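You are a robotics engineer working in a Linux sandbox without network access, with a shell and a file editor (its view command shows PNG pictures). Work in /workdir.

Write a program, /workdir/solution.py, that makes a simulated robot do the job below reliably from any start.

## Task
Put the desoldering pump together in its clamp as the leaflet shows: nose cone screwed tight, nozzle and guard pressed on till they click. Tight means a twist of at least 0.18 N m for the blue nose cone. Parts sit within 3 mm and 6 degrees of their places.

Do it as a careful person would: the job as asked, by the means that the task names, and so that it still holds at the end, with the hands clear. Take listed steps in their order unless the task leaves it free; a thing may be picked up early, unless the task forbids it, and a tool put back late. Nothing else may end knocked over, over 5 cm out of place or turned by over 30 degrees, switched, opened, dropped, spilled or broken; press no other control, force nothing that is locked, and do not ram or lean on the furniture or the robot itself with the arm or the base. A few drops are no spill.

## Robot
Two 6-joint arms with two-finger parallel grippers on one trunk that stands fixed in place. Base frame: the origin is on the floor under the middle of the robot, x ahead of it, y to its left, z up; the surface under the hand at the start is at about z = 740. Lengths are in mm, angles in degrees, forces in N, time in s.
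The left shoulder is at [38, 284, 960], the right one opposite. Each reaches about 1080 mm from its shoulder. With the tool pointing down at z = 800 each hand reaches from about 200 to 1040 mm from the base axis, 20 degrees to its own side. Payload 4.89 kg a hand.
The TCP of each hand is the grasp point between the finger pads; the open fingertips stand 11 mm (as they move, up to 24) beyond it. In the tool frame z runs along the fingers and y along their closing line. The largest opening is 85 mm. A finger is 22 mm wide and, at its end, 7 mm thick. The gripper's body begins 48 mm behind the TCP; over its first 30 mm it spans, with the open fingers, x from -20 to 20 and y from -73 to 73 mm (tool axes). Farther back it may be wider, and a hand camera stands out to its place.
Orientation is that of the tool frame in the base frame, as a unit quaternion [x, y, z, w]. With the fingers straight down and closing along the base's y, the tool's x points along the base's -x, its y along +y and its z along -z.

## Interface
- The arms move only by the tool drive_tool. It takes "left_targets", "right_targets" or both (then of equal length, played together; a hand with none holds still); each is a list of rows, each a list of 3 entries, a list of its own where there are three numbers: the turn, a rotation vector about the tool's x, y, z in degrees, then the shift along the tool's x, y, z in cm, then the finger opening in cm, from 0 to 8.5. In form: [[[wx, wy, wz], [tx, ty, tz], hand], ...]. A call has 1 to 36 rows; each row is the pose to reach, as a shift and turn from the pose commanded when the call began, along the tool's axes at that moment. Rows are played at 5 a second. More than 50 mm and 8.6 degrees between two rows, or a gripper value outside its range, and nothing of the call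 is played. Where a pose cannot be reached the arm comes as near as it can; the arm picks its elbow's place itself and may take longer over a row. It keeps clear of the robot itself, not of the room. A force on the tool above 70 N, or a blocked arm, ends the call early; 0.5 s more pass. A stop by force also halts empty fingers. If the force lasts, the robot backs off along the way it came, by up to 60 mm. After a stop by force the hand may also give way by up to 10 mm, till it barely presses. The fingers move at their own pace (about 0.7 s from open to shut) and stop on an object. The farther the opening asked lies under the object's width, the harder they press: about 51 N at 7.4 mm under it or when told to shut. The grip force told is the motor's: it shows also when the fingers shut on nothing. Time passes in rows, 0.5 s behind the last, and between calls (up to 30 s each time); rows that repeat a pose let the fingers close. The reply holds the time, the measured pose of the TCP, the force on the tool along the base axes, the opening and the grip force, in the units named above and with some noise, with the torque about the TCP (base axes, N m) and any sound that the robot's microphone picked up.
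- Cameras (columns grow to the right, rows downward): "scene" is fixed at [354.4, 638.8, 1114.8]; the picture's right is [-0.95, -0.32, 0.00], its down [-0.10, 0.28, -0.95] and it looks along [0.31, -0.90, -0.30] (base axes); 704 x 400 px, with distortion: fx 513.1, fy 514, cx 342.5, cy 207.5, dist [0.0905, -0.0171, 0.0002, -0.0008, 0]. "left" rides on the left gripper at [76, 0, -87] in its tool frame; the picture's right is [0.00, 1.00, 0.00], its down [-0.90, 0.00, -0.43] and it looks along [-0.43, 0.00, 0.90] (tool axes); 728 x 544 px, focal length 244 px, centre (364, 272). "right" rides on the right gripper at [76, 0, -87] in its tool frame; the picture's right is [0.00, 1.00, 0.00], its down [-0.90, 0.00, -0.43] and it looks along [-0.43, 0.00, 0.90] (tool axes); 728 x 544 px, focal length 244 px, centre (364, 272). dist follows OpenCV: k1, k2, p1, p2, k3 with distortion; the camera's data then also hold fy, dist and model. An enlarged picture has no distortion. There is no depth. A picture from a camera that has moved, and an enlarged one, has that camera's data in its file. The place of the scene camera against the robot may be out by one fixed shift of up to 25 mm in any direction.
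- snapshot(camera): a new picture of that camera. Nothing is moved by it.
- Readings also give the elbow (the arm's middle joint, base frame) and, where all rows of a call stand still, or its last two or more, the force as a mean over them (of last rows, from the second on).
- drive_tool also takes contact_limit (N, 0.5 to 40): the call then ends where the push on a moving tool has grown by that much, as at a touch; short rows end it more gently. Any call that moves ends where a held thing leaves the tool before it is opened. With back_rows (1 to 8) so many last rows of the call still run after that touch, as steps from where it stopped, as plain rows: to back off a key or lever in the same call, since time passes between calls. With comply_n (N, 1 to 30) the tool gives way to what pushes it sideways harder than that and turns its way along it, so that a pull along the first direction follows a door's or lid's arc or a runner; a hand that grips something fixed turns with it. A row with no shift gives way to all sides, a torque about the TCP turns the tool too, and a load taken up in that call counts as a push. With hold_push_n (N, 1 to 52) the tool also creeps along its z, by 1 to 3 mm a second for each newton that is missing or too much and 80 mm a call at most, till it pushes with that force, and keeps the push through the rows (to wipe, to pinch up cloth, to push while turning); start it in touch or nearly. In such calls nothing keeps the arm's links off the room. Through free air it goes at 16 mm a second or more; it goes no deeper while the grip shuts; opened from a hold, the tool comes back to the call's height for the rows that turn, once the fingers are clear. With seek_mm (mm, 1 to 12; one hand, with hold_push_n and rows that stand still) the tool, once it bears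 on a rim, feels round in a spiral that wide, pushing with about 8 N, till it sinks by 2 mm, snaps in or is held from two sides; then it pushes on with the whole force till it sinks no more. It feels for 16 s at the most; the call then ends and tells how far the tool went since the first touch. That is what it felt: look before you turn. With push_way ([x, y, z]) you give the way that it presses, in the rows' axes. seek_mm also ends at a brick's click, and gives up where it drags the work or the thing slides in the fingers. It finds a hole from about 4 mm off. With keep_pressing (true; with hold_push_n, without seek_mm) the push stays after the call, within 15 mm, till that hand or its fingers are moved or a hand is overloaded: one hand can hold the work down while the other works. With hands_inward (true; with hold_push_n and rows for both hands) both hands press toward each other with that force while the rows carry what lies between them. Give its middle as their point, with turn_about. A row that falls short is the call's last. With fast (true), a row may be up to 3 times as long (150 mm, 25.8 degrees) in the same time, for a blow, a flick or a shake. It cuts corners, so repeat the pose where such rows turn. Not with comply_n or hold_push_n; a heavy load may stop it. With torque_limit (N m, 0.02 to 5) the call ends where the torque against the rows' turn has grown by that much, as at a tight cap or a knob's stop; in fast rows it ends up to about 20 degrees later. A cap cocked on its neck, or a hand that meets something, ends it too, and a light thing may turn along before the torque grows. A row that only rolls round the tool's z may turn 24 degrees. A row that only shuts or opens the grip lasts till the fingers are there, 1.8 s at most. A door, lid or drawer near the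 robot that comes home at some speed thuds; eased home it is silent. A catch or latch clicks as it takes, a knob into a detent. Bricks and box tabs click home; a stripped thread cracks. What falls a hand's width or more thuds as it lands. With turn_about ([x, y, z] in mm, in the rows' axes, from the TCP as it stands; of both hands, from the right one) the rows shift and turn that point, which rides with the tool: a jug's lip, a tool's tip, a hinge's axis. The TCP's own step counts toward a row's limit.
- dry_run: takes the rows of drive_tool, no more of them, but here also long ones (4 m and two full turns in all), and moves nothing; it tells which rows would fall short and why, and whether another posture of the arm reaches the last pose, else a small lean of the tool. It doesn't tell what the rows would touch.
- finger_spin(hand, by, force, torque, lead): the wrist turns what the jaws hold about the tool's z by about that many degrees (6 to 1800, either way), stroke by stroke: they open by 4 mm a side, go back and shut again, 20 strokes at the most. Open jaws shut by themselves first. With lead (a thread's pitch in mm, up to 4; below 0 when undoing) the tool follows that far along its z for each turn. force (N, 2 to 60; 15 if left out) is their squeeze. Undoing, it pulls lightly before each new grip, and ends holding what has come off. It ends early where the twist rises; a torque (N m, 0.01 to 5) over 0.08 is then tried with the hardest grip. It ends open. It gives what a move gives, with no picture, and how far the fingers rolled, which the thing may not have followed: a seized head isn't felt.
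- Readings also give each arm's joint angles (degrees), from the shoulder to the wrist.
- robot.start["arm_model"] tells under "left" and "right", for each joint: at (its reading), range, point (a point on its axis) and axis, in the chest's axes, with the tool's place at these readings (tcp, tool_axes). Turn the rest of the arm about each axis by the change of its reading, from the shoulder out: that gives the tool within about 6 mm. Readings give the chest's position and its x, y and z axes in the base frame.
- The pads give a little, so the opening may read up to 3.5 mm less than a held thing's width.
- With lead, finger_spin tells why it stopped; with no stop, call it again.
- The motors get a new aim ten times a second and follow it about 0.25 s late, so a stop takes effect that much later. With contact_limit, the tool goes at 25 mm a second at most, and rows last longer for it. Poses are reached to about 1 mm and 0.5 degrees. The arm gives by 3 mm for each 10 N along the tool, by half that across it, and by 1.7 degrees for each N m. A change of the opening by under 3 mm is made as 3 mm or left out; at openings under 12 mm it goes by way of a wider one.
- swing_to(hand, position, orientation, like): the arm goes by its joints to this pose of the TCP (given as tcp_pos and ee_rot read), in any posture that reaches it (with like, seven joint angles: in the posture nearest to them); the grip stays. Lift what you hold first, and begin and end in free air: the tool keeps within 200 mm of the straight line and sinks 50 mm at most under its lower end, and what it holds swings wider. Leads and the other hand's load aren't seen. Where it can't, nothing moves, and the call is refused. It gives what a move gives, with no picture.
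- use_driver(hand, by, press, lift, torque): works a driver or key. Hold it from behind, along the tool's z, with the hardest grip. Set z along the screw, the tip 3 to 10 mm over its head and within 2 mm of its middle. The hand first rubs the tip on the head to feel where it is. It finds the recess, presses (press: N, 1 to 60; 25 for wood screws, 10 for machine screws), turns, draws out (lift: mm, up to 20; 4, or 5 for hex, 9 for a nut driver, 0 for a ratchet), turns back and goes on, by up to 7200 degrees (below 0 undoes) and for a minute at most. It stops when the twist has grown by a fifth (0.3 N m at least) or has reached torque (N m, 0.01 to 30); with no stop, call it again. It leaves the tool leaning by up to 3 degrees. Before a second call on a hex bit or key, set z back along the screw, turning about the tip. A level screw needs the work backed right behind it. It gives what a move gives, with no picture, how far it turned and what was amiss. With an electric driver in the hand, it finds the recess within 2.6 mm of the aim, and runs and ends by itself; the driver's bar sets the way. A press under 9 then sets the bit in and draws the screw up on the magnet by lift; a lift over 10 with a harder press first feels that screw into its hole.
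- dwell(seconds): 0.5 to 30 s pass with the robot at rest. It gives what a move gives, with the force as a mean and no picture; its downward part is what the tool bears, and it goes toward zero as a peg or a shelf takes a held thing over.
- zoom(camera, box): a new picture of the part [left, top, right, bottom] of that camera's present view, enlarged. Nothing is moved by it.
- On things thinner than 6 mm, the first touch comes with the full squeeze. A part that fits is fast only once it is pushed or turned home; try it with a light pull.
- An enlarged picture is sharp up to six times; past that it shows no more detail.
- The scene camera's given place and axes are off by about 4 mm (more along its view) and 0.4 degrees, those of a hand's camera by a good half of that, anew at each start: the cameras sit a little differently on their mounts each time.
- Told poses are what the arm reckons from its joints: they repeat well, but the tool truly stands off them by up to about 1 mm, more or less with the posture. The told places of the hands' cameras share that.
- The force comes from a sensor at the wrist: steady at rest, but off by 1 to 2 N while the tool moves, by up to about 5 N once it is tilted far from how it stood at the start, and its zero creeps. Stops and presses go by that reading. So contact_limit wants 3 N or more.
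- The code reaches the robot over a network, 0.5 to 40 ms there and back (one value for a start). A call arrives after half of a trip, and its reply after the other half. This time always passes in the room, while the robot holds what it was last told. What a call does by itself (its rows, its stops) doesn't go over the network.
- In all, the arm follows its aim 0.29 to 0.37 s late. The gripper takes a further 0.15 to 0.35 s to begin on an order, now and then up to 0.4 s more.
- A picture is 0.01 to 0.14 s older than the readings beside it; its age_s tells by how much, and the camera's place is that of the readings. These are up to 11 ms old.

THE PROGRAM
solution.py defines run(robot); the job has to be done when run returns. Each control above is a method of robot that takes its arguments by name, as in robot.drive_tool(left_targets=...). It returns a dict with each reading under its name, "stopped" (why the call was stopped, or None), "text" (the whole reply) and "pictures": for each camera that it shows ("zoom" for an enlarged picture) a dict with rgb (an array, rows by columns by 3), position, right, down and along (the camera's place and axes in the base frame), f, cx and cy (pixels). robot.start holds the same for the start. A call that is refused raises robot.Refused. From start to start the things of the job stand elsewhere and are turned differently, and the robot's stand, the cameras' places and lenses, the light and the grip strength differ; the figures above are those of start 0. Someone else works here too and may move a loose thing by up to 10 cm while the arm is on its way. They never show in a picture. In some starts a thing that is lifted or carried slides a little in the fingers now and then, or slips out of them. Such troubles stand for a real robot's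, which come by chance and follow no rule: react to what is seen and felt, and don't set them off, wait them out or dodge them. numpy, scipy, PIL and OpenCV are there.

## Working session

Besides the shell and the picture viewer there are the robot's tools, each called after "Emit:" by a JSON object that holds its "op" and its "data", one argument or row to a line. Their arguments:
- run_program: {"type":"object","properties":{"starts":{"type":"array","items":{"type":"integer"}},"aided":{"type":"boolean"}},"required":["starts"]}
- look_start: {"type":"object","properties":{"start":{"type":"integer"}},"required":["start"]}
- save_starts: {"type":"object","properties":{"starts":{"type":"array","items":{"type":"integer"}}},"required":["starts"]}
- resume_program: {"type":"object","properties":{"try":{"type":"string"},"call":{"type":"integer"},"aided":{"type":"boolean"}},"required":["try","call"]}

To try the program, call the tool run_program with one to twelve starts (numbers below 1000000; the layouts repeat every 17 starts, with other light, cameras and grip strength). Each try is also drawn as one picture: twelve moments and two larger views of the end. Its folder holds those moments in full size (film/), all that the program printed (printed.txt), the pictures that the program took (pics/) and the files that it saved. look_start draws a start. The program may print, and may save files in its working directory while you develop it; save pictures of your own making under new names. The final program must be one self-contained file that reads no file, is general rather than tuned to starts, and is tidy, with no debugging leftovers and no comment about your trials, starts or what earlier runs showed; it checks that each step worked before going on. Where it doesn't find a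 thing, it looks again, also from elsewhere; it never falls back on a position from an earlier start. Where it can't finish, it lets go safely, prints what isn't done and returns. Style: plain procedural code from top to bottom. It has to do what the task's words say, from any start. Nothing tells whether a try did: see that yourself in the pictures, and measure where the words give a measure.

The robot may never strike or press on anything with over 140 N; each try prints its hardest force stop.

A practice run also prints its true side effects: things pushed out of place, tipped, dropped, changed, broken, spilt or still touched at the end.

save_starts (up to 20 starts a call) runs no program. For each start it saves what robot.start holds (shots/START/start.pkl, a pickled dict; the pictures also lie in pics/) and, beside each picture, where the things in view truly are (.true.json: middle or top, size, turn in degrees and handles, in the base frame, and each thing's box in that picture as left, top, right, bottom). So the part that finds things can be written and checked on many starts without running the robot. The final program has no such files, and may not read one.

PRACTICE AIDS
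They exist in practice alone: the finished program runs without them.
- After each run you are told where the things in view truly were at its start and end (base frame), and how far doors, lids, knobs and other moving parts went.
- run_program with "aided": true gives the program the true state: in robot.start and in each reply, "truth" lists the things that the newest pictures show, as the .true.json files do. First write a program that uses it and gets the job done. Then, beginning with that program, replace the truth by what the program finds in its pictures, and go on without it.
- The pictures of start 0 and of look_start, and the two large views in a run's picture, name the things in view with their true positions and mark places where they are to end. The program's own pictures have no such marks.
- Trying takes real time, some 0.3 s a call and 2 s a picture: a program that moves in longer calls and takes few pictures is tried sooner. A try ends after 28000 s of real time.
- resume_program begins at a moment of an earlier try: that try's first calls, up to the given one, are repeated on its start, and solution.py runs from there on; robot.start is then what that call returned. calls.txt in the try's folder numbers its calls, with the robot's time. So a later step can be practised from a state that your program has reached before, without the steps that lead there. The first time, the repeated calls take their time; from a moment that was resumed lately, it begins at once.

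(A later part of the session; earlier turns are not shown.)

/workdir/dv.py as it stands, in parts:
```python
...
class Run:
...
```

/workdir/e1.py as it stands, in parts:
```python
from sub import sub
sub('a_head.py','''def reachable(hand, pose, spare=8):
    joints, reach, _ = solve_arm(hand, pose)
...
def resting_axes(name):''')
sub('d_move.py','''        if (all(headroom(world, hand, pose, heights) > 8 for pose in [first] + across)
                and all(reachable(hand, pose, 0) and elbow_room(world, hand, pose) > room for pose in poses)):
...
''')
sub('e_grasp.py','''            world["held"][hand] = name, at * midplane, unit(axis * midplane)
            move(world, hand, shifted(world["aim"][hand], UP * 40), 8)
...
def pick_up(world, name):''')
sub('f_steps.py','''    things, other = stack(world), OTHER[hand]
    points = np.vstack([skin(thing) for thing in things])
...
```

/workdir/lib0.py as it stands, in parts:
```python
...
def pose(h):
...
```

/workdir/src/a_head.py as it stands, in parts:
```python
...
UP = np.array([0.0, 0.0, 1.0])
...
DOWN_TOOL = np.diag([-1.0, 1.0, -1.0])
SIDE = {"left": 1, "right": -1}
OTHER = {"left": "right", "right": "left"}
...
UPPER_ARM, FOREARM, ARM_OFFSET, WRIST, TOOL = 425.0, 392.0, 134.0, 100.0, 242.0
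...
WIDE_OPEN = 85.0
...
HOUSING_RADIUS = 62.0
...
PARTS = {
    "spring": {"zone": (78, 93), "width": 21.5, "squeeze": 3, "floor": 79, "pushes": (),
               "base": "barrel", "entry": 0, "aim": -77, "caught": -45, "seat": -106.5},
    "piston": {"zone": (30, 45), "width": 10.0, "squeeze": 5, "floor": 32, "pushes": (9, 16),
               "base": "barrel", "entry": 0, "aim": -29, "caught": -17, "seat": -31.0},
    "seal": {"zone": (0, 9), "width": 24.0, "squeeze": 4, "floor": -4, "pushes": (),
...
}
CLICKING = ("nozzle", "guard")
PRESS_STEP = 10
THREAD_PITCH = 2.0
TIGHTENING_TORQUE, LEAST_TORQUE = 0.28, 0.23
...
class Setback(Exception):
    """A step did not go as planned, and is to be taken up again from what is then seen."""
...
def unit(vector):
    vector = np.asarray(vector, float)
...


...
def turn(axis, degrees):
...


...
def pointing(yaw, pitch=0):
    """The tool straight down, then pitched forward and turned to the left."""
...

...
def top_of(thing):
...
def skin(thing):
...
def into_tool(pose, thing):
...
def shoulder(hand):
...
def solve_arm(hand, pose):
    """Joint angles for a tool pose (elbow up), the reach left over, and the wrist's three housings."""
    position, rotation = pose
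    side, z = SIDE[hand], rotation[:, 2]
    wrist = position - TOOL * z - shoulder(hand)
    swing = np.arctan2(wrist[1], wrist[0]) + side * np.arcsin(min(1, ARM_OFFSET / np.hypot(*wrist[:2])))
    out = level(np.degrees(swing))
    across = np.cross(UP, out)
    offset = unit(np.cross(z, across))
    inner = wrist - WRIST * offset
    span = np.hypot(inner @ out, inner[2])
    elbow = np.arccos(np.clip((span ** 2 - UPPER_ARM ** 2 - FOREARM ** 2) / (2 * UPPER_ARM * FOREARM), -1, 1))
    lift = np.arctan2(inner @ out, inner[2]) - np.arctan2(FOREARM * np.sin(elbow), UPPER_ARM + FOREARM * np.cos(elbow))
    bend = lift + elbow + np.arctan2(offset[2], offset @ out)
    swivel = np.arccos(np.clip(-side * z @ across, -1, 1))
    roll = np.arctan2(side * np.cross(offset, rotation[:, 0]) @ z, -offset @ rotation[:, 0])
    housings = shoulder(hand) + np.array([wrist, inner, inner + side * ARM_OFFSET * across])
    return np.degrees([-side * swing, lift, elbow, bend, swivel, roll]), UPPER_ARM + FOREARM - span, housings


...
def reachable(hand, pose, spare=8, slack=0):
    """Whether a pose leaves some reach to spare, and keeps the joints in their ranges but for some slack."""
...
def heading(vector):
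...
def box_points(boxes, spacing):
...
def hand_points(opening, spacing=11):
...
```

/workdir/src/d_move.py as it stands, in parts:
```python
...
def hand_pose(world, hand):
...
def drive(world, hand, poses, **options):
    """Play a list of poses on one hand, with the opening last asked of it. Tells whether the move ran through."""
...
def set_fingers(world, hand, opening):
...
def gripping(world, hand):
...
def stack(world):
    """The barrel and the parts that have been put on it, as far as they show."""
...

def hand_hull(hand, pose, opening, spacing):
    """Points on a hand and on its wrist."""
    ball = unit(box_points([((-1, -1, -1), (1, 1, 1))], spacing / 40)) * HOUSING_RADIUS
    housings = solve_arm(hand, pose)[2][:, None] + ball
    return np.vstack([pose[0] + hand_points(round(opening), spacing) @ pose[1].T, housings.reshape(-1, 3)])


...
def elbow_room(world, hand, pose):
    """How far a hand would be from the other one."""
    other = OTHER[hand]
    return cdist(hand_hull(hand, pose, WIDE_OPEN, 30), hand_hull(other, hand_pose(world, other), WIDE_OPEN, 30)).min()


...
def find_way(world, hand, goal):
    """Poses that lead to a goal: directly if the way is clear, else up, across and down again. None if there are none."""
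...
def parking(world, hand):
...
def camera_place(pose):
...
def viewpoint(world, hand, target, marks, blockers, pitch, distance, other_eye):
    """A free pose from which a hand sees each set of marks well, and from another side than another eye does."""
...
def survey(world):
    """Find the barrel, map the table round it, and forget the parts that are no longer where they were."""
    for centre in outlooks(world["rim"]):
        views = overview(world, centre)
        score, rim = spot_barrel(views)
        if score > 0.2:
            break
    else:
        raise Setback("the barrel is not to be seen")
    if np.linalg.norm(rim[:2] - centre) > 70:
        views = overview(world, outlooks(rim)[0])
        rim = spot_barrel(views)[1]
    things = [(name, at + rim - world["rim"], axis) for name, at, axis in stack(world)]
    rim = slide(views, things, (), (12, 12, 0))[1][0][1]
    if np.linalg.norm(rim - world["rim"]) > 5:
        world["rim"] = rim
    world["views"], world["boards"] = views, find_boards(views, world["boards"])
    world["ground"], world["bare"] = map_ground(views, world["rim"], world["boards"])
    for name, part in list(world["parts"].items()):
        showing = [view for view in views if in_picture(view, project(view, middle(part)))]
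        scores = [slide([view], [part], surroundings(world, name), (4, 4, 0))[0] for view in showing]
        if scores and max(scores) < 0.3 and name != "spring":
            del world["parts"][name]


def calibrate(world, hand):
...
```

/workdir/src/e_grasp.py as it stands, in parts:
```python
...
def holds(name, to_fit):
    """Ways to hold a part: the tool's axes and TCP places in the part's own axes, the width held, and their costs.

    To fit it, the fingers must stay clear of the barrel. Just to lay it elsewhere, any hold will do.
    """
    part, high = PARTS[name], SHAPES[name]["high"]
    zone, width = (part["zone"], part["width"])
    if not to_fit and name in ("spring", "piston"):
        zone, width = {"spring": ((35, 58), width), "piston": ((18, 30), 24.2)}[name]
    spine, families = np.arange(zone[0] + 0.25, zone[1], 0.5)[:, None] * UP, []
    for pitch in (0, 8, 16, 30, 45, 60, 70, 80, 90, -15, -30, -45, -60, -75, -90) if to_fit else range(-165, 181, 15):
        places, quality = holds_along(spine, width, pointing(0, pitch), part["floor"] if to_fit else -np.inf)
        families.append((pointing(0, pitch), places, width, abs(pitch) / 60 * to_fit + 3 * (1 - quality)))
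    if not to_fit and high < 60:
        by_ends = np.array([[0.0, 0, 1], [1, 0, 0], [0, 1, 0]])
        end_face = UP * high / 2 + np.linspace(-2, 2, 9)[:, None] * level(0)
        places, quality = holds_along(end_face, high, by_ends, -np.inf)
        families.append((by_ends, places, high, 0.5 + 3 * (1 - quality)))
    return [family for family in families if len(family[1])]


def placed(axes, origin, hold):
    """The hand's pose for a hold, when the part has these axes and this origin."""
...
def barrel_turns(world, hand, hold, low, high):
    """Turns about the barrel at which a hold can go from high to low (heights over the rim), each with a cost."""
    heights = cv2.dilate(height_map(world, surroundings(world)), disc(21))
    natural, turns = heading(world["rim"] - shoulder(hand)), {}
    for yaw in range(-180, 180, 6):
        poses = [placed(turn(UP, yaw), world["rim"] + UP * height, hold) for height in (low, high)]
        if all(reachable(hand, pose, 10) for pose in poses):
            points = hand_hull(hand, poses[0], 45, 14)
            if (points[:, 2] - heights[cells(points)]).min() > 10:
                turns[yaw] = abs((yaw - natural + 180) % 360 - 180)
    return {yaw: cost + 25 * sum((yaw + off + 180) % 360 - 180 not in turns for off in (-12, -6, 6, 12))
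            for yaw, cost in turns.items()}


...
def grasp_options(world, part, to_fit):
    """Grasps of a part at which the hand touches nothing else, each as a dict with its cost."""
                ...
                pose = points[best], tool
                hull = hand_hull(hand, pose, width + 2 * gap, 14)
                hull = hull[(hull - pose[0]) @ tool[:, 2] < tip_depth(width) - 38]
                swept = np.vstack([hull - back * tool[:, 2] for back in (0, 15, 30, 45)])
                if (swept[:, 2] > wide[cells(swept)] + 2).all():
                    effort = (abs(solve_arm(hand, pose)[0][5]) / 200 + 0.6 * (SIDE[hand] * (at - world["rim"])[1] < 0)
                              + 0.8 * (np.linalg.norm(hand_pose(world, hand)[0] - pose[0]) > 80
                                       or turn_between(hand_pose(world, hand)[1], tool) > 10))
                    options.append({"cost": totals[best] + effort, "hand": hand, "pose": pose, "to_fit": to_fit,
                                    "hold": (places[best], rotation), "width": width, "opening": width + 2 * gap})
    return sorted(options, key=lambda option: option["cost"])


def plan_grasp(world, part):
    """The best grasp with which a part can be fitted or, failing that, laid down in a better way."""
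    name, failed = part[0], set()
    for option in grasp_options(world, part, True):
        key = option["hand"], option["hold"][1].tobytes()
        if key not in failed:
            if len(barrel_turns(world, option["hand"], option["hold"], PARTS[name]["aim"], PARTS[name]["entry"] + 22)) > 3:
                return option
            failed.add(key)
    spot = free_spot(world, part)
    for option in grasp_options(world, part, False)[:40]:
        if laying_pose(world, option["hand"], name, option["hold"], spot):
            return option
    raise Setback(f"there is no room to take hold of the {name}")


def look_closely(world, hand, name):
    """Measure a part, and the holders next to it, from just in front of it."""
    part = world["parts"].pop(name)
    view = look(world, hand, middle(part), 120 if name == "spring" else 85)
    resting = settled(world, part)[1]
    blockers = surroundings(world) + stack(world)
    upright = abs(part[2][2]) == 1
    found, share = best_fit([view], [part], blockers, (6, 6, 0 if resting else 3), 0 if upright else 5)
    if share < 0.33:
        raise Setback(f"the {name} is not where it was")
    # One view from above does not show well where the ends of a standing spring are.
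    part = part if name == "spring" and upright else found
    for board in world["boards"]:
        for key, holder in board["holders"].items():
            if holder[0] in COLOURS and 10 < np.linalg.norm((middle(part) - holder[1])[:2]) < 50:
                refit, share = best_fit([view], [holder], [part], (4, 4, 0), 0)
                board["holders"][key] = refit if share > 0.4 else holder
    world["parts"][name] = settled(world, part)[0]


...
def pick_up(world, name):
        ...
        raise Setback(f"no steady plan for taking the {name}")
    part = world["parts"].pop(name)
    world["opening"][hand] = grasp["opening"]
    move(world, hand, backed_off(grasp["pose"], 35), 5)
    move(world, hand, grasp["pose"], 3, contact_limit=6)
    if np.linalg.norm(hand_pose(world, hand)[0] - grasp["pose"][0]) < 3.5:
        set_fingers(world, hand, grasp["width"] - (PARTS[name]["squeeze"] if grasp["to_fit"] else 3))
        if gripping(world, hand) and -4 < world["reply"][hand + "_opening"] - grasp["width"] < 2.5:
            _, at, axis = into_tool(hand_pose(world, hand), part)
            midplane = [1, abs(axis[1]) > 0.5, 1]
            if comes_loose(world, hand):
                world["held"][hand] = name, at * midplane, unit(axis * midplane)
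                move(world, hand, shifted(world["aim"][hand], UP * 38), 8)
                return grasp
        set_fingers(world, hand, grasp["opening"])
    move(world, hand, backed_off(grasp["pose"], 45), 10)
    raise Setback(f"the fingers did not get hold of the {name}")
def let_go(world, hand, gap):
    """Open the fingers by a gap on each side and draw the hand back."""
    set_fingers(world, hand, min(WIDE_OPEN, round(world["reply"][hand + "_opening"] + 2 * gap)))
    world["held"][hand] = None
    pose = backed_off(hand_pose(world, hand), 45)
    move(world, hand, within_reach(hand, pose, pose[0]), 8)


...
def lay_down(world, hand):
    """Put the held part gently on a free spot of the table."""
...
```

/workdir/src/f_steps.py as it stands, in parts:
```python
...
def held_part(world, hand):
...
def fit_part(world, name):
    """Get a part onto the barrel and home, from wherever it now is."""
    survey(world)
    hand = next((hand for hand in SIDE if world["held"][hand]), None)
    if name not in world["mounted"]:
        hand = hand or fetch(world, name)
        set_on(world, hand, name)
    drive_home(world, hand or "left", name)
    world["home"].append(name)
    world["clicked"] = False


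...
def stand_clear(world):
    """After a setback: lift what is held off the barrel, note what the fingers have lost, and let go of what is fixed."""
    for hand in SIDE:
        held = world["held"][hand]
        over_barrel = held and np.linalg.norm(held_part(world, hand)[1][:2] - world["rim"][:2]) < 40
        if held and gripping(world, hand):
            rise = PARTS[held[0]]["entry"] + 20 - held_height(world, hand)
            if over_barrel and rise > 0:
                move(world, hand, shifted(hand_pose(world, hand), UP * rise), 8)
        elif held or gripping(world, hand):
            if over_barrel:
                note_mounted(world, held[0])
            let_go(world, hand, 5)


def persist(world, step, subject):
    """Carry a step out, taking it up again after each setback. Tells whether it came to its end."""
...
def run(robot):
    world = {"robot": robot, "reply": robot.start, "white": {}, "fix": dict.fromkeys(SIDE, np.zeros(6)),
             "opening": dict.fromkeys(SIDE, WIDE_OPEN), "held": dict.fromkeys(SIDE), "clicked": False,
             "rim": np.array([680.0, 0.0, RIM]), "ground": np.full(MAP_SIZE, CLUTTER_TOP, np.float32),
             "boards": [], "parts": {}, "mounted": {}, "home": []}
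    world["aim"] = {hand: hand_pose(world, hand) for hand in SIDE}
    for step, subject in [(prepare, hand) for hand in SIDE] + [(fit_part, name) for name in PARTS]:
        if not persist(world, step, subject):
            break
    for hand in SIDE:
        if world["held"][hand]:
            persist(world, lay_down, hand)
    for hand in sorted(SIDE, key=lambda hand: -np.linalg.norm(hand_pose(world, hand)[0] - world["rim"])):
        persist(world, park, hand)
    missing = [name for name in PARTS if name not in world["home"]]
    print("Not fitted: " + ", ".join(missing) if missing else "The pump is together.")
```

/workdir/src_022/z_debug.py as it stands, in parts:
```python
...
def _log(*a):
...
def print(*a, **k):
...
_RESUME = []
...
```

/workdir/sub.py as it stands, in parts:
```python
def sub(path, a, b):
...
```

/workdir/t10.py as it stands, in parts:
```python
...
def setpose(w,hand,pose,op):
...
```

```bash
cd /workdir && cat t10.py t15.py lg.sh sub.py; ls runs | tail -40; for r in runs/02[0-3]_*; do grep -H "= grasp" $r/log.txt | sed 's/hold.*//' | awk '{print $1,$4,$6,$8,$(NF-2),$NF}' ; done | awk '$NF<0 || $4=="False"'
```

```text
from dv import *
def setpose(w,hand,pose,op):
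    w['reply'][hand+'_tcp_pos']=pose[0]; w['reply'][hand+'_ee_rot']=Rotation.from_matrix(pose[1]).as_quat(); w['reply'][hand+'_opening']=op; w['aim'][hand]=pose
def why(w,hand,goal):
    heights = np.minimum(cv2.dilate(height_map(w, surroundings(w) + stack(w)), disc(17)), CLUTTER_TOP)
    start=w['aim'][hand]
    print('start',start[0],solve_arm(hand,start)[:2],'head',headroom(w,hand,start,heights),'elbow',elbow_room(w,hand,start))
    print('goal',goal[0],solve_arm(hand,goal)[:2],'head',headroom(w,hand,goal,heights),'elbow',elbow_room(w,hand,goal))
    for cruise in (0, 880, 920, 960, 1000, 1040, 1080, 1130):
        first, last = [within_reach(hand, shifted(end, UP * (cruise - end[0][2])), end[0]) if cruise > end[0][2] else end for end in (start, goal)]
        across = sweep(hand, first, last)
        poses = line(start, first, 35) * (first is not start) + across + line(last, goal, 35) * (last is not goal)
        print(cruise,'head',[int(headroom(w,hand,p,heights)) for p in [first]+across][:14],'reach',all(reachable(hand,p,0) for p in poses),'elbow',int(min(elbow_room(w,hand,p) for p in poses)))
if __name__=='__main__':
  for s in (68,69,75):
    r=Run('022_start%d'%s); w=r.world; w['reply']={}
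    for h in SIDE: setpose(w,h,w['aim'][h],w['opening'][h] or 26)
    print(s,w['rim'],w['aim']['left'][0]); why(w,'right',parking(w,'right'))
from t10 import *
for s,name,pitch,place in ((68,'guard',-75,[20.1,0,21]),(72,'nozzle',-90,[20.4,0,20.3])):
    r=Run('023_start%d'%s); w=r.world; w['reply']={}
    hold=(np.array(place),pointing(0,pitch)); P=PARTS[name]
    t=barrel_turns(w,'right',hold,P['aim'],P['entry']+18); y=min(t,key=t.get); print({k:round(v) for k,v in t.items()},y)
    pose=placed(turn(UP,y),w['rim']+UP*(P['entry']+18),hold); print('tool z',pose[1][:,2],'x',pose[1][:,0],solve_arm('right',pose))
    held=into_tool(pose,(name,w['rim']+UP*(P['entry']+18),UP))
    setpose(w,'right',pose,12); setpose(w,'left',parking(w,'left'),85); w['held']['right']=held
    print('park room',elbow_room(w,'left',parking(w,'left')))
    part=held_part(w,'right'); things=stack(w); points=np.vstack([skin(t) for t in things])
    marks=[points[points[:,2]>points[:,2].max()-20],skin(part)]
    try:
        g=viewpoint(w,'left',part[1],marks,(),38,290,camera_place(pose)); print(g[0], heading(g[1][:,2]), solve_arm('left',g))
    except Setback as e: print(e)
#!/bin/bash
# lg.sh run from-pattern [to-pattern]
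sed -n "/$2/,/${3:-real }/p" /workdir/runs/$1/log.txt | sed 's/mid \[[^]]*\]//; s/contact_limit/cl/; s/hold_push_n/hp/; s/stopped in row \([0-9]*\) ([a-z]* hand): the force on the tool changed by as much.*/TOUCH\1/; s/stopped in row \([0-9]*\) ([a-z]* hand): the torque grew.*/TORQUE\1/; s/  */ /g' | grep -v "spot_barrel\|^ *[0-9.]* = \(False\|True\|<\|grasp\)" | cut -c1-${W:-200}
def sub(path, a, b):
    path='/workdir/src/'+path
    s=open(path).read(); assert s.count(a)==1, (path,s.count(a),a); open(path,'w').write(s.replace(a,b))
017_start55
017_start57
017_start59
017_start60
017_start62
017_start64
017_start65
018_start72
019_start68
019_start70
019_start72
020_start68
020_start69
020_start70
020_start72
020_start76
020_start81
021_start68
022_start68
022_start69
022_start70
022_start71
022_start72
022_start73
022_start74
022_start75
022_start76
022_start81
023_start68
023_start71
023_start72
023_start76
023_start77
023_start78
023_start79
023_start80
023_start81
023_start82
023_start83
023_start84
runs/020_start76/log.txt: grasp(right 4.4 True 0 -90
runs/022_start69/log.txt: grasp(right 0.8 False 1 90
runs/022_start70/log.txt: grasp(right 0.9 False 1 90
runs/022_start75/log.txt: grasp(right 2.0 False 1 90
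runs/022_start81/log.txt: grasp(left 0.8 False 0 90
runs/022_start81/log.txt: grasp(right 0.9 False 0 90
runs/023_start68/log.txt: grasp(right 2.7 True 15 -75
runs/023_start72/log.txt: grasp(right 2.6 True 0 -90
runs/023_start77/log.txt: grasp(right 0.5 False 1 90
runs/023_start78/log.txt: grasp(right 1.2 False 2 90
runs/023_start79/log.txt: grasp(right 2.2 True 15 -75
runs/023_start81/log.txt: grasp(right 0.9 False 1 90
runs/023_start82/log.txt: grasp(right 1.7 False 19 90
```

```bash
cd /workdir && W=190 ./lg.sh 023_start79 "STEP fit_part guard" | head -50; echo; W=190 ./lg.sh 023_start82 "STEP fit_part nozzle" "STEP fit_part guard"| head -70; for r in runs/02[23]_*; do grep -H "= grasp" $r/log.txt | sed 's/hold.*//' | awk '{printf "%s:%s/%s ",$8,$(NF-2),$NF}'; echo $r ; done
```

```text
 654.1 STEP fit_part guard after call 308
 659.2 survey rim [817.4 -30.4 887. ] boards [(0, array([802.5, 170. ]), -86), (1, array([ 853. , -200.5]), -80)] known ['guard']
 659.2 pick_up guard
 659.2 plan_grasp grasp(right cost 3.0 fit True at [ 803.4 -231.3 779.1] lean 15 pitch -75 hold [20.1 0. 21. ] open 32)
 667.0 fit [88] <guard [ 823.1 -237.7 758.9] tilt 89.9 hd 158> sup 0.92 moved [ 0.2 1.5 -0. ]
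 667.0 plan_grasp grasp(right cost 2.2 fit True at [ 803.7 -229.7 779.1] lean 15 pitch -75 hold [20.1 0. 21. ] open 32)
 672.1 drive r 13 [803.1, -229.6, 779.5] off [-0.6 0.1 0.4] F [0.2, 0.3, 0.5] Tz -0.01 op 32.0 0.0 {'cl': 6} 
 673.7 drive r 3 [803.2, -229.7, 779.5] off [-0.3 -0. 0.3] F [0.1, 0.3, 0.9] Tz 0.0 op 17.6 25.4 {} 
 675.5 drive r 6 [803.2, -229.6, 785.3] off [-0.2 0.1 -1. ] F [0.4, 0.5, 0.2] Tz -0.02 op 17.6 25.7 {'cl': 7} 
 677.3 set_on right guard
 689.2 watch [89, 90] rim [817.8 -30.6 887. ] moved [ 0.4 -0.2 0. ] sup 0.54
 689.2 fit [89, 90] <guard [817.2 -30.8 964.6] tilt 0.5 hd 170> sup 0.89 moved [ 0. -0. 1.3]
 689.2 fit [89, 90] <guard [817.1 -30.8 964.6] tilt 0.2 hd -164> sup 0.88 moved [-0.1 0. 1.2]
 695.4 drive r 12 [798.4, -22.0, 957.6] off [-0.4 0.2 0.3] F [0.7, 2.1, 3.5] Tz -0.28 op 17.6 25.3 {'cl': 4} 
 697.5 drive r 7 [798.8, -22.2, 945.8] off [0. 0. 2.5] F [0.8, 2.9, 4.7] Tz -0.36 op 17.6 26.1 {'cl': 4} TOUCH7
 699.9 drive r 9 [798.3, -22.2, 945.6] off [-0.5 0. -0.2] F [0.6, 2.4, 9.7] Tz -0.32 op 17.6 25.7 {'hp': 10} 
 702.3 drive r 9 [798.1, -22.0, 944.4] off [-0.5 0.2 -1.3] F [-0.1, 3.5, 15.2] Tz -0.34 op 17.6 25.8 {'hp': 16} HEARD snap
 704.3 drive r 3 [798.1, -21.9, 944.4] off [-0.4 0.2 -0.9] F [0.8, 2.8, 3.6] Tz -0.38 op 32.0 0.1 {} 
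 706.3 STEP park left after call 332
 710.8 STEP park right after call 333
 717.5 PRINT The pump is together.
 717.5 real 1695 s, cpu 62 s, 92 pictures

 665.0 STEP fit_part nozzle after call 305
 671.9 survey rim [800.8 -17.7 887. ] boards [(0, array([788., 148.]), -79), (1, array([ 858.5, -188. ]), -88)] known ['nozzle', 'guard']
 671.9 pick_up nozzle
 671.9 plan_grasp grasp(right cost 4.9 fit True at [ 833.4 -120.5 774.9] lean 1 pitch 90 hold [-18.8 0. 23.3] open 26)
 680.9 fit [90] <nozzle [ 839.7 -144.5 757. ] tilt 93.0 hd 105> sup 0.72 moved [ 0.2 -1.2 0.4]
 680.9 fit [90] <small socket [ 826.8 -154.8 750. ] tilt 0.0 hd -115> sup 0.75 moved [ 1.4 -0.8 -0. ]
 680.9 plan_grasp grasp(right cost 4.2 fit True at [ 833.5 -121. 776.3] lean 3 pitch 90 hold [-20.4 0. 23.3] open 26)
 682.4 drive r 3 [833.0, -118.9, 810.3] off [-0. 0.4 -0.9] F [-0.2, 0.1, 0.7] Tz 0.03 op 26.4 0.2 {} 
 685.6 drive r 13 [833.2, -120.8, 776.5] off [-0.3 0.2 0.2] F [-0.2, -0.2, 0.7] Tz 0.03 op 26.4 0.1 {'cl': 6} 
 688.1 drive r 3 [833.1, -120.6, 776.5] off [-0.3 0.4 0.2] F [-0.2, 0.0, 0.4] Tz 0.03 op 12.0 30.4 {} 
 690.0 drive r 6 [833.3, -120.6, 783.1] off [-0. 0.2 -0.3] F [0.1, 0.3, -0.8] Tz 0.02 op 12.0 31.1 {'cl': 7} 
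 691.8 set_on right nozzle
 702.1 watch [91, 92] rim [800.9 -18.1 887. ] moved [ 0.1 -0.4 0. ] sup 0.76
 702.1 fit [91, 92] <nozzle [803.1 -17.4 941.9] tilt 2.7 hd -149> sup 0.58 moved [1.7 0.6 0.9]
 702.1 fit [91, 92] <nozzle [802.4 -17.7 941.7] tilt 1.1 hd -147> sup 0.57 moved [1. 0.2 0.6]
 706.9 drive r 9 [783.1, -28.2, 946.0] off [0.4 0.1 4.4] F [1.2, 1.7, 4.1] Tz -0.02 op 12.0 30.5 {'cl': 4} TOUCH8
 709.5 drive r 9 [782.6, -28.3, 945.2] off [-0.5 -0.1 -0.8] F [1.2, 1.2, 9.5] Tz 0.02 op 12.0 30.5 {'hp': 10} 
 711.9 drive r 9 [782.2, -28.7, 944.4] off [-0.8 -0.5 -1.4] F [-0.1, 0.2, 16.1] Tz 0.07 op 12.0 30.8 {'hp': 15} 
 714.0 drive r 3 [782.2, -28.8, 944.4] off [ 0. -0.1 0. ] F [1.7, 1.7, 3.3] Tz 0.02 op 25.9 0.2 {} 
 716.0 look_at_seat right nozzle
 728.1 watch [94, 95] rim [800.5 -17.6 887. ] moved [-0.3 0.5 0. ] sup 0.82
 728.1 fit [94, 95] <nozzle [801.2 -17.5 921.5] tilt 1.9 hd -153> sup 0.89 moved [0.6 0.1 6.5]
 728.1 press <nozzle [801.2 -17.5 921.5] tilt 1.9 hd -153>
 732.7 drive r 8 [800.4, -18.0, 980.1] off [ 0.1 -0. -0.1] F [-0.3, 0.1, 0.5] Tz 0.05 op 0.0 36.2 {'cl': 5} 
 735.1 drive r 16 [800.3, -17.9, 974.0] off [-0. 0.1 11.3] F [-0.3, 0.0, 1.2] Tz 0.04 op 0.0 34.7 {'cl': 4} TOUCH10
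 737.6 drive r 9 [800.4, -18.5, 972.6] off [ 0.4 -0.4 -1.4] F [-0.6, 0.0, 9.6] Tz 0.03 op 0.0 34.8 {'hp': 10} 
 740.0 drive r 9 [800.9, -17.5, 967.2] off [ 0.3 0.6 -5.4] F [-2.0, 0.0, 18.8] Tz 0.02 op 0.0 35.1 {'hp': 20} HEARD snap
 743.4 drive r 3 [800.3, -18.4, 1010.3] off [-0. -0.4 0.1] F [-0.2, 0.2, -0.3] Tz 0.03 op 50.4 0.1 {} 
 743.4 = right
 743.4 STEP fit_part guard after call 340
True:0/0 True:0/0 True:0/0 True:0/0 True:0/0 True:1/90 runs/022_start68
True:0/0 True:0/0 True:0/0 True:0/0 True:0/0 False:1/90 True:1/90 runs/022_start69
True:0/0 True:0/0 True:0/0 True:0/0 True:0/0 False:1/90 True:1/90 True:0/90 runs/022_start70
True:0/0 True:0/0 True:0/0 True:0/0 True:0/0 True:0/0 True:0/90 runs/022_start71
True:0/0 True:0/0 True:0/0 True:8/8 True:0/0 True:0/0 runs/022_start72
True:0/0 True:0/0 True:0/0 True:0/0 True:0/0 True:1/90 True:0/90 runs/022_start73
True:0/0 True:0/0 True:0/0 True:0/0 True:8/8 True:1/90 True:0/0 runs/022_start74
True:0/0 True:0/0 True:0/0 True:0/0 True:0/0 False:1/90 True:0/90 runs/022_start75
True:0/0 True:10/80 True:0/0 runs/022_start76
True:16/16 False:0/90 True:9/80 True:8/8 True:8/8 True:0/0 False:0/90 True:0/90 at:0/90 runs/022_start81
True:0/0 True:0/0 True:0/0 True:0/0 True:0/0 True:1/90 True:15/-75 runs/023_start68
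True:0/0 True:0/0 True:0/0 True:0/0 True:0/0 True:0/0 True:0/90 runs/023_start71
True:0/0 True:0/0 True:0/0 True:0/0 True:0/0 True:0/0 True:0/0 True:0/-90 runs/023_start72
True:0/0 True:10/80 True:0/0 True:0/0 True:0/0 True:0/0 True:0/0 runs/023_start76
True:0/0 True:3/80 True:0/0 True:0/0 True:0/0 False:1/90 True:1/90 True:15/90 runs/023_start77
True:0/0 True:0/0 True:0/0 True:0/0 True:0/0 False:2/90 True:1/90 True:0/90 runs/023_start78
True:8/8 True:8/8 True:0/0 True:0/0 True:0/0 True:0/90 True:15/-75 runs/023_start79
True:0/0 True:0/0 True:0/0 True:0/0 True:0/0 True:1/90 True:0/90 runs/023_start80
True:16/16 True:8/8 True:8/8 True:8/8 True:0/0 False:1/90 True:0/90 True:0/90 runs/023_start81
True:0/0 False:19/90 True:9/80 True:0/0 True:0/0 True:0/0 True:3/90 True:0/90 runs/023_start82
True:0/0 True:0/0 True:0/0 True:0/0 True:0/0 True:0/0 True:0/0 runs/023_start83
True:0/0 True:0/0 True:0/0 True:0/0 True:0/0 True:1/90 True:0/90 runs/023_start84
```

```bash
cd /workdir && cp -r src src_023 && python3 - <<'E'
from sub import sub
sub('e_grasp.py',"(0, 8, 16, 30, 45, 60, 70, 80, 90, -15, -30, -45, -60, -75, -90) if to_fit","(0, 8, 16, 30, 45, 60, 70, 80, 90) if to_fit")
sub('a_head.py','''    """Joint angles for a tool pose (elbow up), the reach left over, and the wrist's three housings."""''','''    """Joint angles for a tool pose (elbow up), the reach left over, and the places of the wrist's housings and the elbow."""''')
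sub('a_head.py','''    housings = shoulder(hand) + np.array([wrist, inner, inner + side * ARM_OFFSET * across])
''','''    upper_arm = UPPER_ARM * (out * np.sin(lift) + UP * np.cos(lift))
    housings = shoulder(hand) + np.array([wrist, inner, inner + side * ARM_OFFSET * across, upper_arm])
''')
sub('d_move.py','''def hand_hull(hand, pose, opening, spacing):
    """Points on a hand and on its wrist."""
    ball = unit(box_points([((-1, -1, -1), (1, 1, 1))], spacing / 40)) * HOUSING_RADIUS
    housings = solve_arm(hand, pose)[2][:, None] + ball
    return np.vstack([pose[0] + hand_points(round(opening), spacing) @ pose[1].T, housings.reshape(-1, 3)])
''','''def hand_hull(hand, pose, opening, spacing, forearm=False):
    """Points on a hand and its wrist and, if asked, on its forearm."""
    ball = unit(box_points([((-1, -1, -1), (1, 1, 1))], spacing / 40)) * HOUSING_RADIUS
    housings = solve_arm(hand, pose)[2]
    centres = np.vstack([housings[:2], np.linspace(*housings[2:], 6 if forearm else 1)])
    return np.vstack([pose[0] + hand_points(round(opening), spacing) @ pose[1].T, *(centres[:, None] + ball)])
''')
sub('d_move.py','''    """How far a hand would be from the other one."""
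    other = OTHER[hand]
    return cdist(hand_hull(hand, pose, WIDE_OPEN, 30), hand_hull(other, hand_pose(world, other), WIDE_OPEN, 30)).min()
''','''    """How far a hand and its forearm would be from the other ones."""
    poses = {hand: pose, OTHER[hand]: hand_pose(world, OTHER[hand])}
    return cdist(*[hand_hull(each, poses[each], WIDE_OPEN, 30, forearm=True) for each in poses]).min()
''')
sub('e_grasp.py','''        if all(reachable(hand, pose, 10) for pose in poses):
            points''','''        crossing = SIDE[hand] * poses[0][1][1, 2] > 0.4
        if not crossing and all(reachable(hand, pose, 10) for pose in poses):
            points''')
E
grep -n "solve_arm" src/*.py | grep -v "^src/a_head"; cat dv.py | head -60
```

```text
src/d_move.py:89:    housings = solve_arm(hand, pose)[2]
src/d_move.py:110:    first, last = solve_arm(hand, start)[0], solve_arm(hand, goal)[0]
src/e_grasp.py:84:                    choices.append((cost + lean / 10 + abs(solve_arm(hand, pose)[0][5]) / 180, pose))
src/e_grasp.py:116:                    effort = (abs(solve_arm(hand, pose)[0][5]) / 200 + 0.6 * (SIDE[hand] * (at - world["rim"])[1] < 0)
import sys,pickle,numpy as np,cv2
exec(''.join(open('/workdir/src/%s.py'%n).read() for n in 'a_head b_vision c_map d_move e_grasp f_steps'.split()))
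from mont import montage
np.set_printoptions(precision=2,suppress=True,linewidth=170)
class Run:
    def __init__(s,d):
        s.raw,s.fits,s.world=pickle.load(open('/workdir/runs/%s/dbg.pkl'%d,'rb'))
    def view(s,n):
        p,w,f,h=s.raw[n]; p=dict(p); p['rgb']=cv2.imdecode(p['rgb'],1); v=make_view(p,w,f,h); v['rgb']=p['rgb']; v['n']=n; return v
    def drawn(s,n):
        v=s.view(n); im=v['rgb'][:,:,::-1].copy()
        for vs,g,b,r,t,th,sup in s.fits or []:
            for k,at,ax in vs:
                if k==n:
                    v['at'],v['axes']=at,ax
                    _,px,_,o=outline(v,th,b)
                    for q,kk in zip(px,o): cv2.circle(im,(int(round(q[0])),int(round(q[1]))),1,(0,255,0) if kk else (255,0,255),-1)
        cv2.putText(im,str(n),(5,30),0,1,(0,255,255),2); return im
def groundpic(w):
    g=cv2.applyColorMap(np.clip((w['ground']-740)*0.9,0,255).astype(np.uint8),cv2.COLORMAP_JET); g[w['bare']]=(120,160,190); return g[::-1,::-1].copy()
if __name__=='__main__':
    r=Run(sys.argv[1]); ns=[a for a in sys.argv[4:]]
    montage([cv2.resize(groundpic(r.world),(728,468)) if a=='g' else r.drawn(int(a)) for a in ns],int(sys.argv[2]),'/workdir/v/m.png',float(sys.argv[3]))
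```

```bash
cd /workdir && cat > t16.py <<'E'
from t10 import *
import time
print(solve_arm('left',(np.array([651.6,187.9,1037.8]),DOWN_TOOL))[2], solve_arm('right',(np.array([542.3,-301.4,1076.3]),DOWN_TOOL))[2][3])
for s in (68,71,72,76,77,78,79,80,81,82,83,84):
  r=Run('023_start%d'%s); w=r.world; w['reply']={}; w['parts']={}
  for k in ('nozzle','guard'): w['mounted'].pop(k,None)
  out=[]
  for hand in SIDE:
   for pitch,place in ((90,[-20,0,23]),(45,[-10,0,25]),(0,[0,0,30])):
    name='nozzle'; other=OTHER[hand]; w['held']={'left':None,'right':None}
    hold=(np.array(place,float),pointing(0,pitch)); P=PARTS[name]
    t=barrel_turns(w,hand,hold,P['aim'],P['entry']+18)
    if not t: out.append('%s%d:none'%(hand[0],pitch)); continue
    y=min(t,key=t.get)
    pose=placed(turn(UP,y),w['rim']+UP*(P['entry']+18),hold)
    held=into_tool(pose,(name,w['rim']+UP*(P['entry']+18),UP))
    setpose(w,hand,pose,12); setpose(w,other,parking(w,other),85); w['held'][hand]=held
    room=elbow_room(w,other,parking(w,other))
    part=held_part(w,hand); things=stack(w); points=np.vstack([skin(t) for t in things])
    marks=[points[points[:,2]>points[:,2].max()-20],skin(part)]
    t0=time.time()
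    try:
        g=viewpoint(w,other,part[1],marks,(),38,290,camera_place(pose)); res='%d/%d'%(heading(g[1][:,2]),elbow_room(w,other,g))
    except Setback as e: res='NONE'
    out.append('%s%d:y%d park%d view%s %.1fs'%(hand[0],pitch,y,room,res,time.time()-t0))
  print(s,w['rim'][:2],' | '.join(out))
E
python3 t16.py
```

```text
[[ 651.6   187.9  1279.8 ]
 [ 552.9   203.97 1279.8 ]
 [ 574.44  336.23 1279.8 ]
 [ 196.13  397.83 1362.  ]] [  51.96 -419.74 1384.92]
68 [633.35 -41.34] l90:y-36 park260 view89/119 0.3s | l45:y-36 park243 view104/107 0.3s | l0:y-36 park238 view104/69 1.1s | r90:y36 park260 view-89/119 0.3s | r45:y36 park243 view-104/107 0.3s | r0:y36 park238 view-104/69 1.0s
71 [582.36 -28.15] l90:y-42 park255 view89/122 0.3s | l45:y-42 park239 view104/114 0.3s | l0:y-42 park222 view104/74 0.3s | r90:y0 park210 view-89/85 0.3s | r45:y36 park232 view-104/107 0.3s | r0:y36 park223 view-104/69 1.0s
72 [633.35 -99.01] l90:y-42 park265 view89/122 0.3s | l45:y-42 park250 view104/114 0.3s | l0:y-42 park239 view104/74 0.7s | r90:y-6 park188 view-104/90 0.3s | r45:y30 park237 view-104/101 0.3s | r0:y30 park231 view0/35 1.0s
76 [675.72 -87.86] l90:y-42 park275 view89/122 0.3s | l45:y-42 park260 view104/114 0.3s | l0:y-42 park252 view104/74 0.7s | r90:y30 park265 view-104/124 0.3s | r45:y30 park248 view-104/101 0.3s | r0:y30 park239 view0/35 1.0s
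77 [625.15  97.84] l90:y6 park188 view89/81 0.3s | l45:y-30 park235 view104/101 0.3s | l0:y-30 park230 view0/35 1.0s | r90:y42 park263 view-89/122 0.3s | r45:y42 park248 view-104/114 0.3s | r0:y42 park236 view-104/74 0.7s
78 [730.01 -19.01] l90:y-36 park285 view89/119 0.3s | l45:y-36 park269 view104/107 0.3s | l0:y-36 park262 view-14/65 0.7s | r90:y30 park277 view-104/124 0.3s | r45:y30 park264 view-104/101 0.3s | r0:y30 park258 view14/57 0.7s
79 [817.77 -30.62] l90:y-30 park299 view104/124 0.3s | l45:y-30 park293 view103/110 0.3s | l0:none | r90:y30 park299 view-104/124 0.3s | r45:y30 park293 view-101/110 0.3s | r0:y30 park276 view14/39 0.7s
80 [640.49 -71.54] l90:y-42 park266 view89/122 0.3s | l45:y-42 park251 view104/114 0.3s | l0:y-42 park241 view104/74 0.7s | r90:y54 park279 view-74/121 0.3s | r45:y30 park239 view-104/101 0.3s | r0:y30 park236 view0/35 1.0s
81 [846.36 -21.32] l90:y-30 park307 view101/123 0.3s | l45:y-30 park299 view97/108 0.3s | l0:none | r90:y24 park300 view-99/119 0.3s | r45:y24 park279 view-96/102 0.3s | r0:none
82 [800.69 -17.9 ] l90:y-30 park294 view104/124 0.3s | l45:y-30 park288 view106/111 0.3s | l0:y-30 park277 view106/77 0.7s | r90:y30 park294 view-104/124 0.3s | r45:y30 park288 view-105/111 0.3s | r0:y30 park273 view14/44 0.7s
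83 [763.62 -18.74] l90:y-30 park285 view104/124 0.3s | l45:y-30 park275 view104/101 0.3s | l0:y-30 park269 view-14/57 0.7s | r90:y30 park285 view-104/124 0.3s | r45:y30 park275 view-104/101 0.3s | r0:y30 park265 view14/50 0.6s
84 [ 693.99 -139.78] l90:y-42 park279 view89/122 0.3s | l45:y-42 park264 view104/114 0.3s | l0:y-42 park259 view104/74 0.7s | r90:y24 park260 view-104/121 0.3s | r45:y24 park250 view-104/96 0.3s | r0:y24 park235 view0/38 0.3s
```

```bash
cd /workdir && sed 's/^for s in (68/_hh=hand_hull\nimport dv\ndv.hand_hull=lambda h,p,o,s,forearm=False:_hh(h,p,o,s)\nfor s in (68/; s/((90,\[-20,0,23\]),(45,\[-10,0,25\]),(0,\[0,0,30\]))/((0,[0,0,30]),)/' t16.py > t17.py && python3 t17.py | tail -12
```

```text
68 [633.35 -41.34] l0:y-36 park238 view104/69 1.6s | r0:y36 park238 view-104/69 1.2s
71 [582.36 -28.15] l0:y-42 park222 view104/74 0.2s | r0:y36 park223 view-104/69 1.2s
72 [633.35 -99.01] l0:y-42 park239 view104/74 0.6s | r0:y30 park231 view0/35 1.2s
76 [675.72 -87.86] l0:y-42 park252 view104/74 0.6s | r0:y30 park239 view0/35 1.2s
77 [625.15  97.84] l0:y-30 park230 view0/35 1.2s | r0:y42 park236 view-104/74 0.5s
78 [730.01 -19.01] l0:y-36 park262 view-14/65 0.9s | r0:y30 park258 view14/65 0.5s
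79 [817.77 -30.62] l0:none | r0:y30 park276 view14/64 0.9s
80 [640.49 -71.54] l0:y-42 park241 view104/74 0.5s | r0:y30 park236 view0/35 1.2s
81 [846.36 -21.32] l0:none | r0:none
82 [800.69 -17.9 ] l0:y-30 park277 view106/77 0.9s | r0:y30 park273 view14/65 0.9s
83 [763.62 -18.74] l0:y-30 park269 view-14/65 0.9s | r0:y30 park265 view14/65 0.5s
84 [ 693.99 -139.78] l0:y-42 park259 view104/74 0.5s | r0:y24 park235 view0/38 0.2s
```

```bash
cd /workdir && grep -n -B3 -A3 "PRINT" runs/023_start72/log.txt | cut -c1-230 | head -50; grep -l "left the\|slipped\|leaves" runs/*/log.txt | head -20
```

```text
144- 386.0  = grasp(right cost 0.0 fit True at [ 672.1 -311.7  779.5] lean 0 pitch 0 hold [ 0.   0.  29.5] open 51)
145- 386.0  set_on  right nose cone
146- 387.4   drive r 10 [672.6, -281.5, 889.0] off [  38.7 -182.5  -60.6] F [0.6, -0.7, -0.7] Tz 0.01 op 33.3 0.1 {} stopped in row 4 (right hand): the held thing left the tool; the commanded pose is now the 
147: 387.4  PRINT nose cone: the right hand was stopped on its way: stopped in row 4 (right hand): the held thing left the tool; the commanded pose is now the measured one
148- 389.1  drive r 3 [672.5, -281.4, 889.0] off [-0.1  0.1  0. ] F [0.6, -0.5, -0.7] Tz 0.02 op 43.2 0.0 {}  
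149- 395.6  spot_barrel (0.41, [ 632. -100.  887.])
150- 395.6  survey rim [633.5 -99.2 887. ] boards [(0, array([712.5,  94. ]), 266), (1, array([ 660.5, -288. ]), 256)] known ['nozzle', 'guard']
--
238- 648.8  = grasp(right cost 1.4 fit True at [ 637.8 -246.4  788.5] lean 0 pitch 0 hold [ 0.   0.  34.5] open 26)
239- 648.8  set_on  right nozzle
240- 650.5   drive r 9 [640.5, -203.6, 936.6] off [   7.2 -104.6  -39. ] F [0.3, -0.9, -0.9] Tz 0.03 op 4.8 0.0 {} stopped in row 5 (right hand): the held thing left the tool; the commanded pose is now the HEARD thud
241: 650.5  PRINT nozzle: the right hand was stopped on its way: stopped in row 5 (right hand): the held thing left the tool; the commanded pose is now the measured one
242- 652.1  drive r 3 [640.6, -203.3, 936.5] off [ 0.1  0.3 -0.1] F [0.2, -1.2, -0.4] Tz 0.01 op 15.0 0.1 {}  
243- 659.1  spot_barrel (0.55, [632. -96. 887.])
244- 659.1  survey rim [633.3 -99.  887. ] boards [(0, array([712.5,  94. ]), 266), (1, array([ 663. , -283.5]), 254)] known ['guard']
--
254- 685.7   drive r 6 [533.8, -319.5, 773.6] off [ 0.2  0.  -0.1] F [0.4, -0.9, -0.5] Tz 0.02 op 11.9 23.1 {'contact_limit': 7}  
255- 687.5  = grasp(right cost 2.6 fit True at [ 533.5 -319.6  766.6] lean 0 pitch -90 hold [20.4  0.  20.3] open 26)
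256- 687.5  set_on  right nozzle
257: 695.6  PRINT nozzle: the left hand fell short of its goal
258- 706.7  spot_barrel (0.55, [632. -92. 887.])
259- 706.7  survey rim [633.3 -99.  887. ] boards [(0, array([712.5,  94. ]), 266), (1, array([ 663. , -283.5]), 254)] known ['guard']
260- 706.7  set_on  right nozzle
261: 717.7  PRINT nozzle: the left hand fell short of its goal
262- 728.8  spot_barrel (0.55, [632. -92. 887.])
263- 728.8  survey rim [633.3 -99.  887. ] boards [(0, array([712.5,  94. ]), 266), (1, array([ 663. , -283.5]), 254)] known ['guard']
264- 728.8  set_on  right nozzle
265: 739.9  PRINT nozzle: the left hand fell short of its goal
266- 751.2  spot_barrel (0.55, [632. -92. 887.])
267- 751.2  survey rim [633.3 -99.  887. ] boards [(0, array([712.5,  94. ]), 266), (1, array([ 663. , -283.5]), 254)] known ['guard']
268- 751.2  set_on  right nozzle
269: 762.2  PRINT nozzle: the left hand fell short of its goal
270- 773.2  spot_barrel (0.55, [632. -92. 887.])
271- 773.2  survey rim [633.3 -99.  887. ] boards [(0, array([712.5,  94. ]), 266), (1, array([ 663. , -283.5]), 254)] known ['guard']
272- 773.2  set_on  right nozzle
273: 784.3  PRINT nozzle: the left hand fell short of its goal
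274- 795.4  spot_barrel (0.54, [632. -92. 887.])
275- 795.4  survey rim [633.3 -99.  887. ] boards [(0, array([712.5,  94. ]), 266), (1, array([ 663. , -283.5]), 254)] known ['guard']
276- 795.4  set_on  right nozzle
277: 806.4  PRINT nozzle: the left hand fell short of its goal
278- 817.5  spot_barrel (0.55, [632. -96. 887.])
279- 817.5  survey rim [633.3 -99.  887. ] boards [(0, array([712.5,  94. ]), 266), (1, array([ 663. , -283.5]), 254)] known ['guard']
280- 817.5  set_on  right nozzle
281: 828.5  PRINT nozzle: the left hand fell short of its goal
282- 829.6  STEP g right after call 378
283- 829.6  lay_down  right
284- 844.9   drive r 7 [748.2, -112.2, 774.2] off [ 0.2  0.3 -0.5] F [0.7, -0.7, 0.2] Tz 0.05 op 11.9 23.8 {'contact_limit': 5}  
--
286- 848.8   drive r 3 [748.0, -112.2, 768.0] off [0. 0. 0.] F [0.9, -0.2, -0.3] Tz 0.06 op 24.1 0.1 {}  
287- 850.9  STEP park left after call 385
runs/022_start73/log.txt
runs/023_start72/log.txt
```

```bash
cd /workdir && python3 - <<'E'
from sub import sub
sub('f_steps.py','''    hand = next((hand for hand in SIDE if world["held"][hand]), None)
    if name not in world["mounted"]:
''','''    hand = next((hand for hand in SIDE if world["held"][hand]), None)
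    if hand and world["setbacks in hand"] > 2:
        lay_down(world, hand)
        survey(world)
        hand = None
    if name not in world["mounted"]:
''')
sub('f_steps.py','''            let_go(world, hand, 5)

''','''            let_go(world, hand, 5)
    world["setbacks in hand"] = world["setbacks in hand"] + 1 if any(world["held"].values()) else 0

''')
sub('f_steps.py','''"boards": [], "parts": {}, "mounted": {}, "home": []}''','''"boards": [], "parts": {}, "mounted": {}, "home": [], "setbacks in hand": 0}''')
sub('e_grasp.py','''    world["held"][hand] = None
    pose = backed_off''','''    world["held"][hand], world["setbacks in hand"] = None, 0
    pose = backed_off''')
sub('f_steps.py','''    world["setbacks in hand"] = world["setbacks in hand"] + 1 if any(world["held"].values()) else 0
''','''''')
sub('f_steps.py','''        if held and gripping(world, hand):
            rise''','''        if held and gripping(world, hand):
            world["setbacks in hand"] += 1
            rise''')
# symmetric parts: either end
sub('a_head.py','''CLICKING = ("nozzle", "guard")
''','''CLICKING = ("nozzle", "guard")
REVERSIBLE = ("spring", "seal", "gasket")
''')
sub('e_grasp.py','''    name, failed = part[0], set()
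    for option in grasp_options(world, part, True):
''','''    name, failed = part[0], set()
    readings = [part] + [(name, top_of(part), -part[2])] * (name in REVERSIBLE)
    options = [option for reading in readings for option in grasp_options(world, reading, True)]
    for option in sorted(options, key=lambda option: option["cost"]):
''')
sub('e_grasp.py','''                    options.append({"cost": totals[best] + effort, "hand": hand, "pose": pose, "to_fit": to_fit,
''','''                    options.append({"cost": totals[best] + effort, "hand": hand, "pose": pose, "to_fit": to_fit, "part": part,
''')
sub('e_grasp.py','''    part = world["parts"].pop(name)
    world["opening"][hand] = grasp["opening"]
''','''    del world["parts"][name]
    world["opening"][hand] = grasp["opening"]
''')
sub('e_grasp.py','''into_tool(hand_pose(world, hand), part)''','''into_tool(hand_pose(world, hand), grasp["part"])''')
E
cat > src/y_drop.py <<'E'

# ---- drop injection (testing only)
_DROPS = __DROPS__
_travel0 = travel
def travel(world, hand, goal):
    held = world['held'][hand]
    if held and held[0] in _DROPS and np.linalg.norm(goal[0][:2] - world['rim'][:2]) < 60:
        _DROPS.remove(held[0])
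        rng = np.random.default_rng(int(world['rim'][0] * 1000) + len(_DROPS))
        way = find_way(world, hand, goal)
        way = way[:int(rng.integers(1, min(7, len(way) - 3)))]
        drive(world, hand, way)
        old = world['opening'][hand]
        set_fingers(world, hand, min(85, world['reply'][hand + '_opening'] + 8))
        _log('DROPPED', held[0], 'from', held_part(world, hand)[1])
        set_fingers(world, hand, old)
        raise Setback('injected drop')
    return _travel0(world, hand, goal)
E
cat > build.sh <<'E'
#!/bin/bash
# ./build.sh [final | checkpoint-file]   DROPS="['spring']" injects drops
cd /workdir; cat src/a_head.py src/b_vision.py src/c_map.py src/d_move.py src/e_grasp.py src/f_steps.py > solution.py
[ -n "$DROPS" ] && sed "s/__DROPS__/$DROPS/" src/y_drop.py >> solution.py
[ "$1" = final ] || cat src/z_debug.py >> solution.py
[ -f "$1" ] && echo "import zlib, base64; _RESUME.append(_pickle.loads(zlib.decompress(base64.b64decode('$(cat $1)'))))" >> solution.py
python3 -m py_compile solution.py
E
DROPS="list(PARTS)" ./build.sh; grep -n "_DROPS =" solution.py
```

```text
1719:_DROPS = list(PARTS)
```

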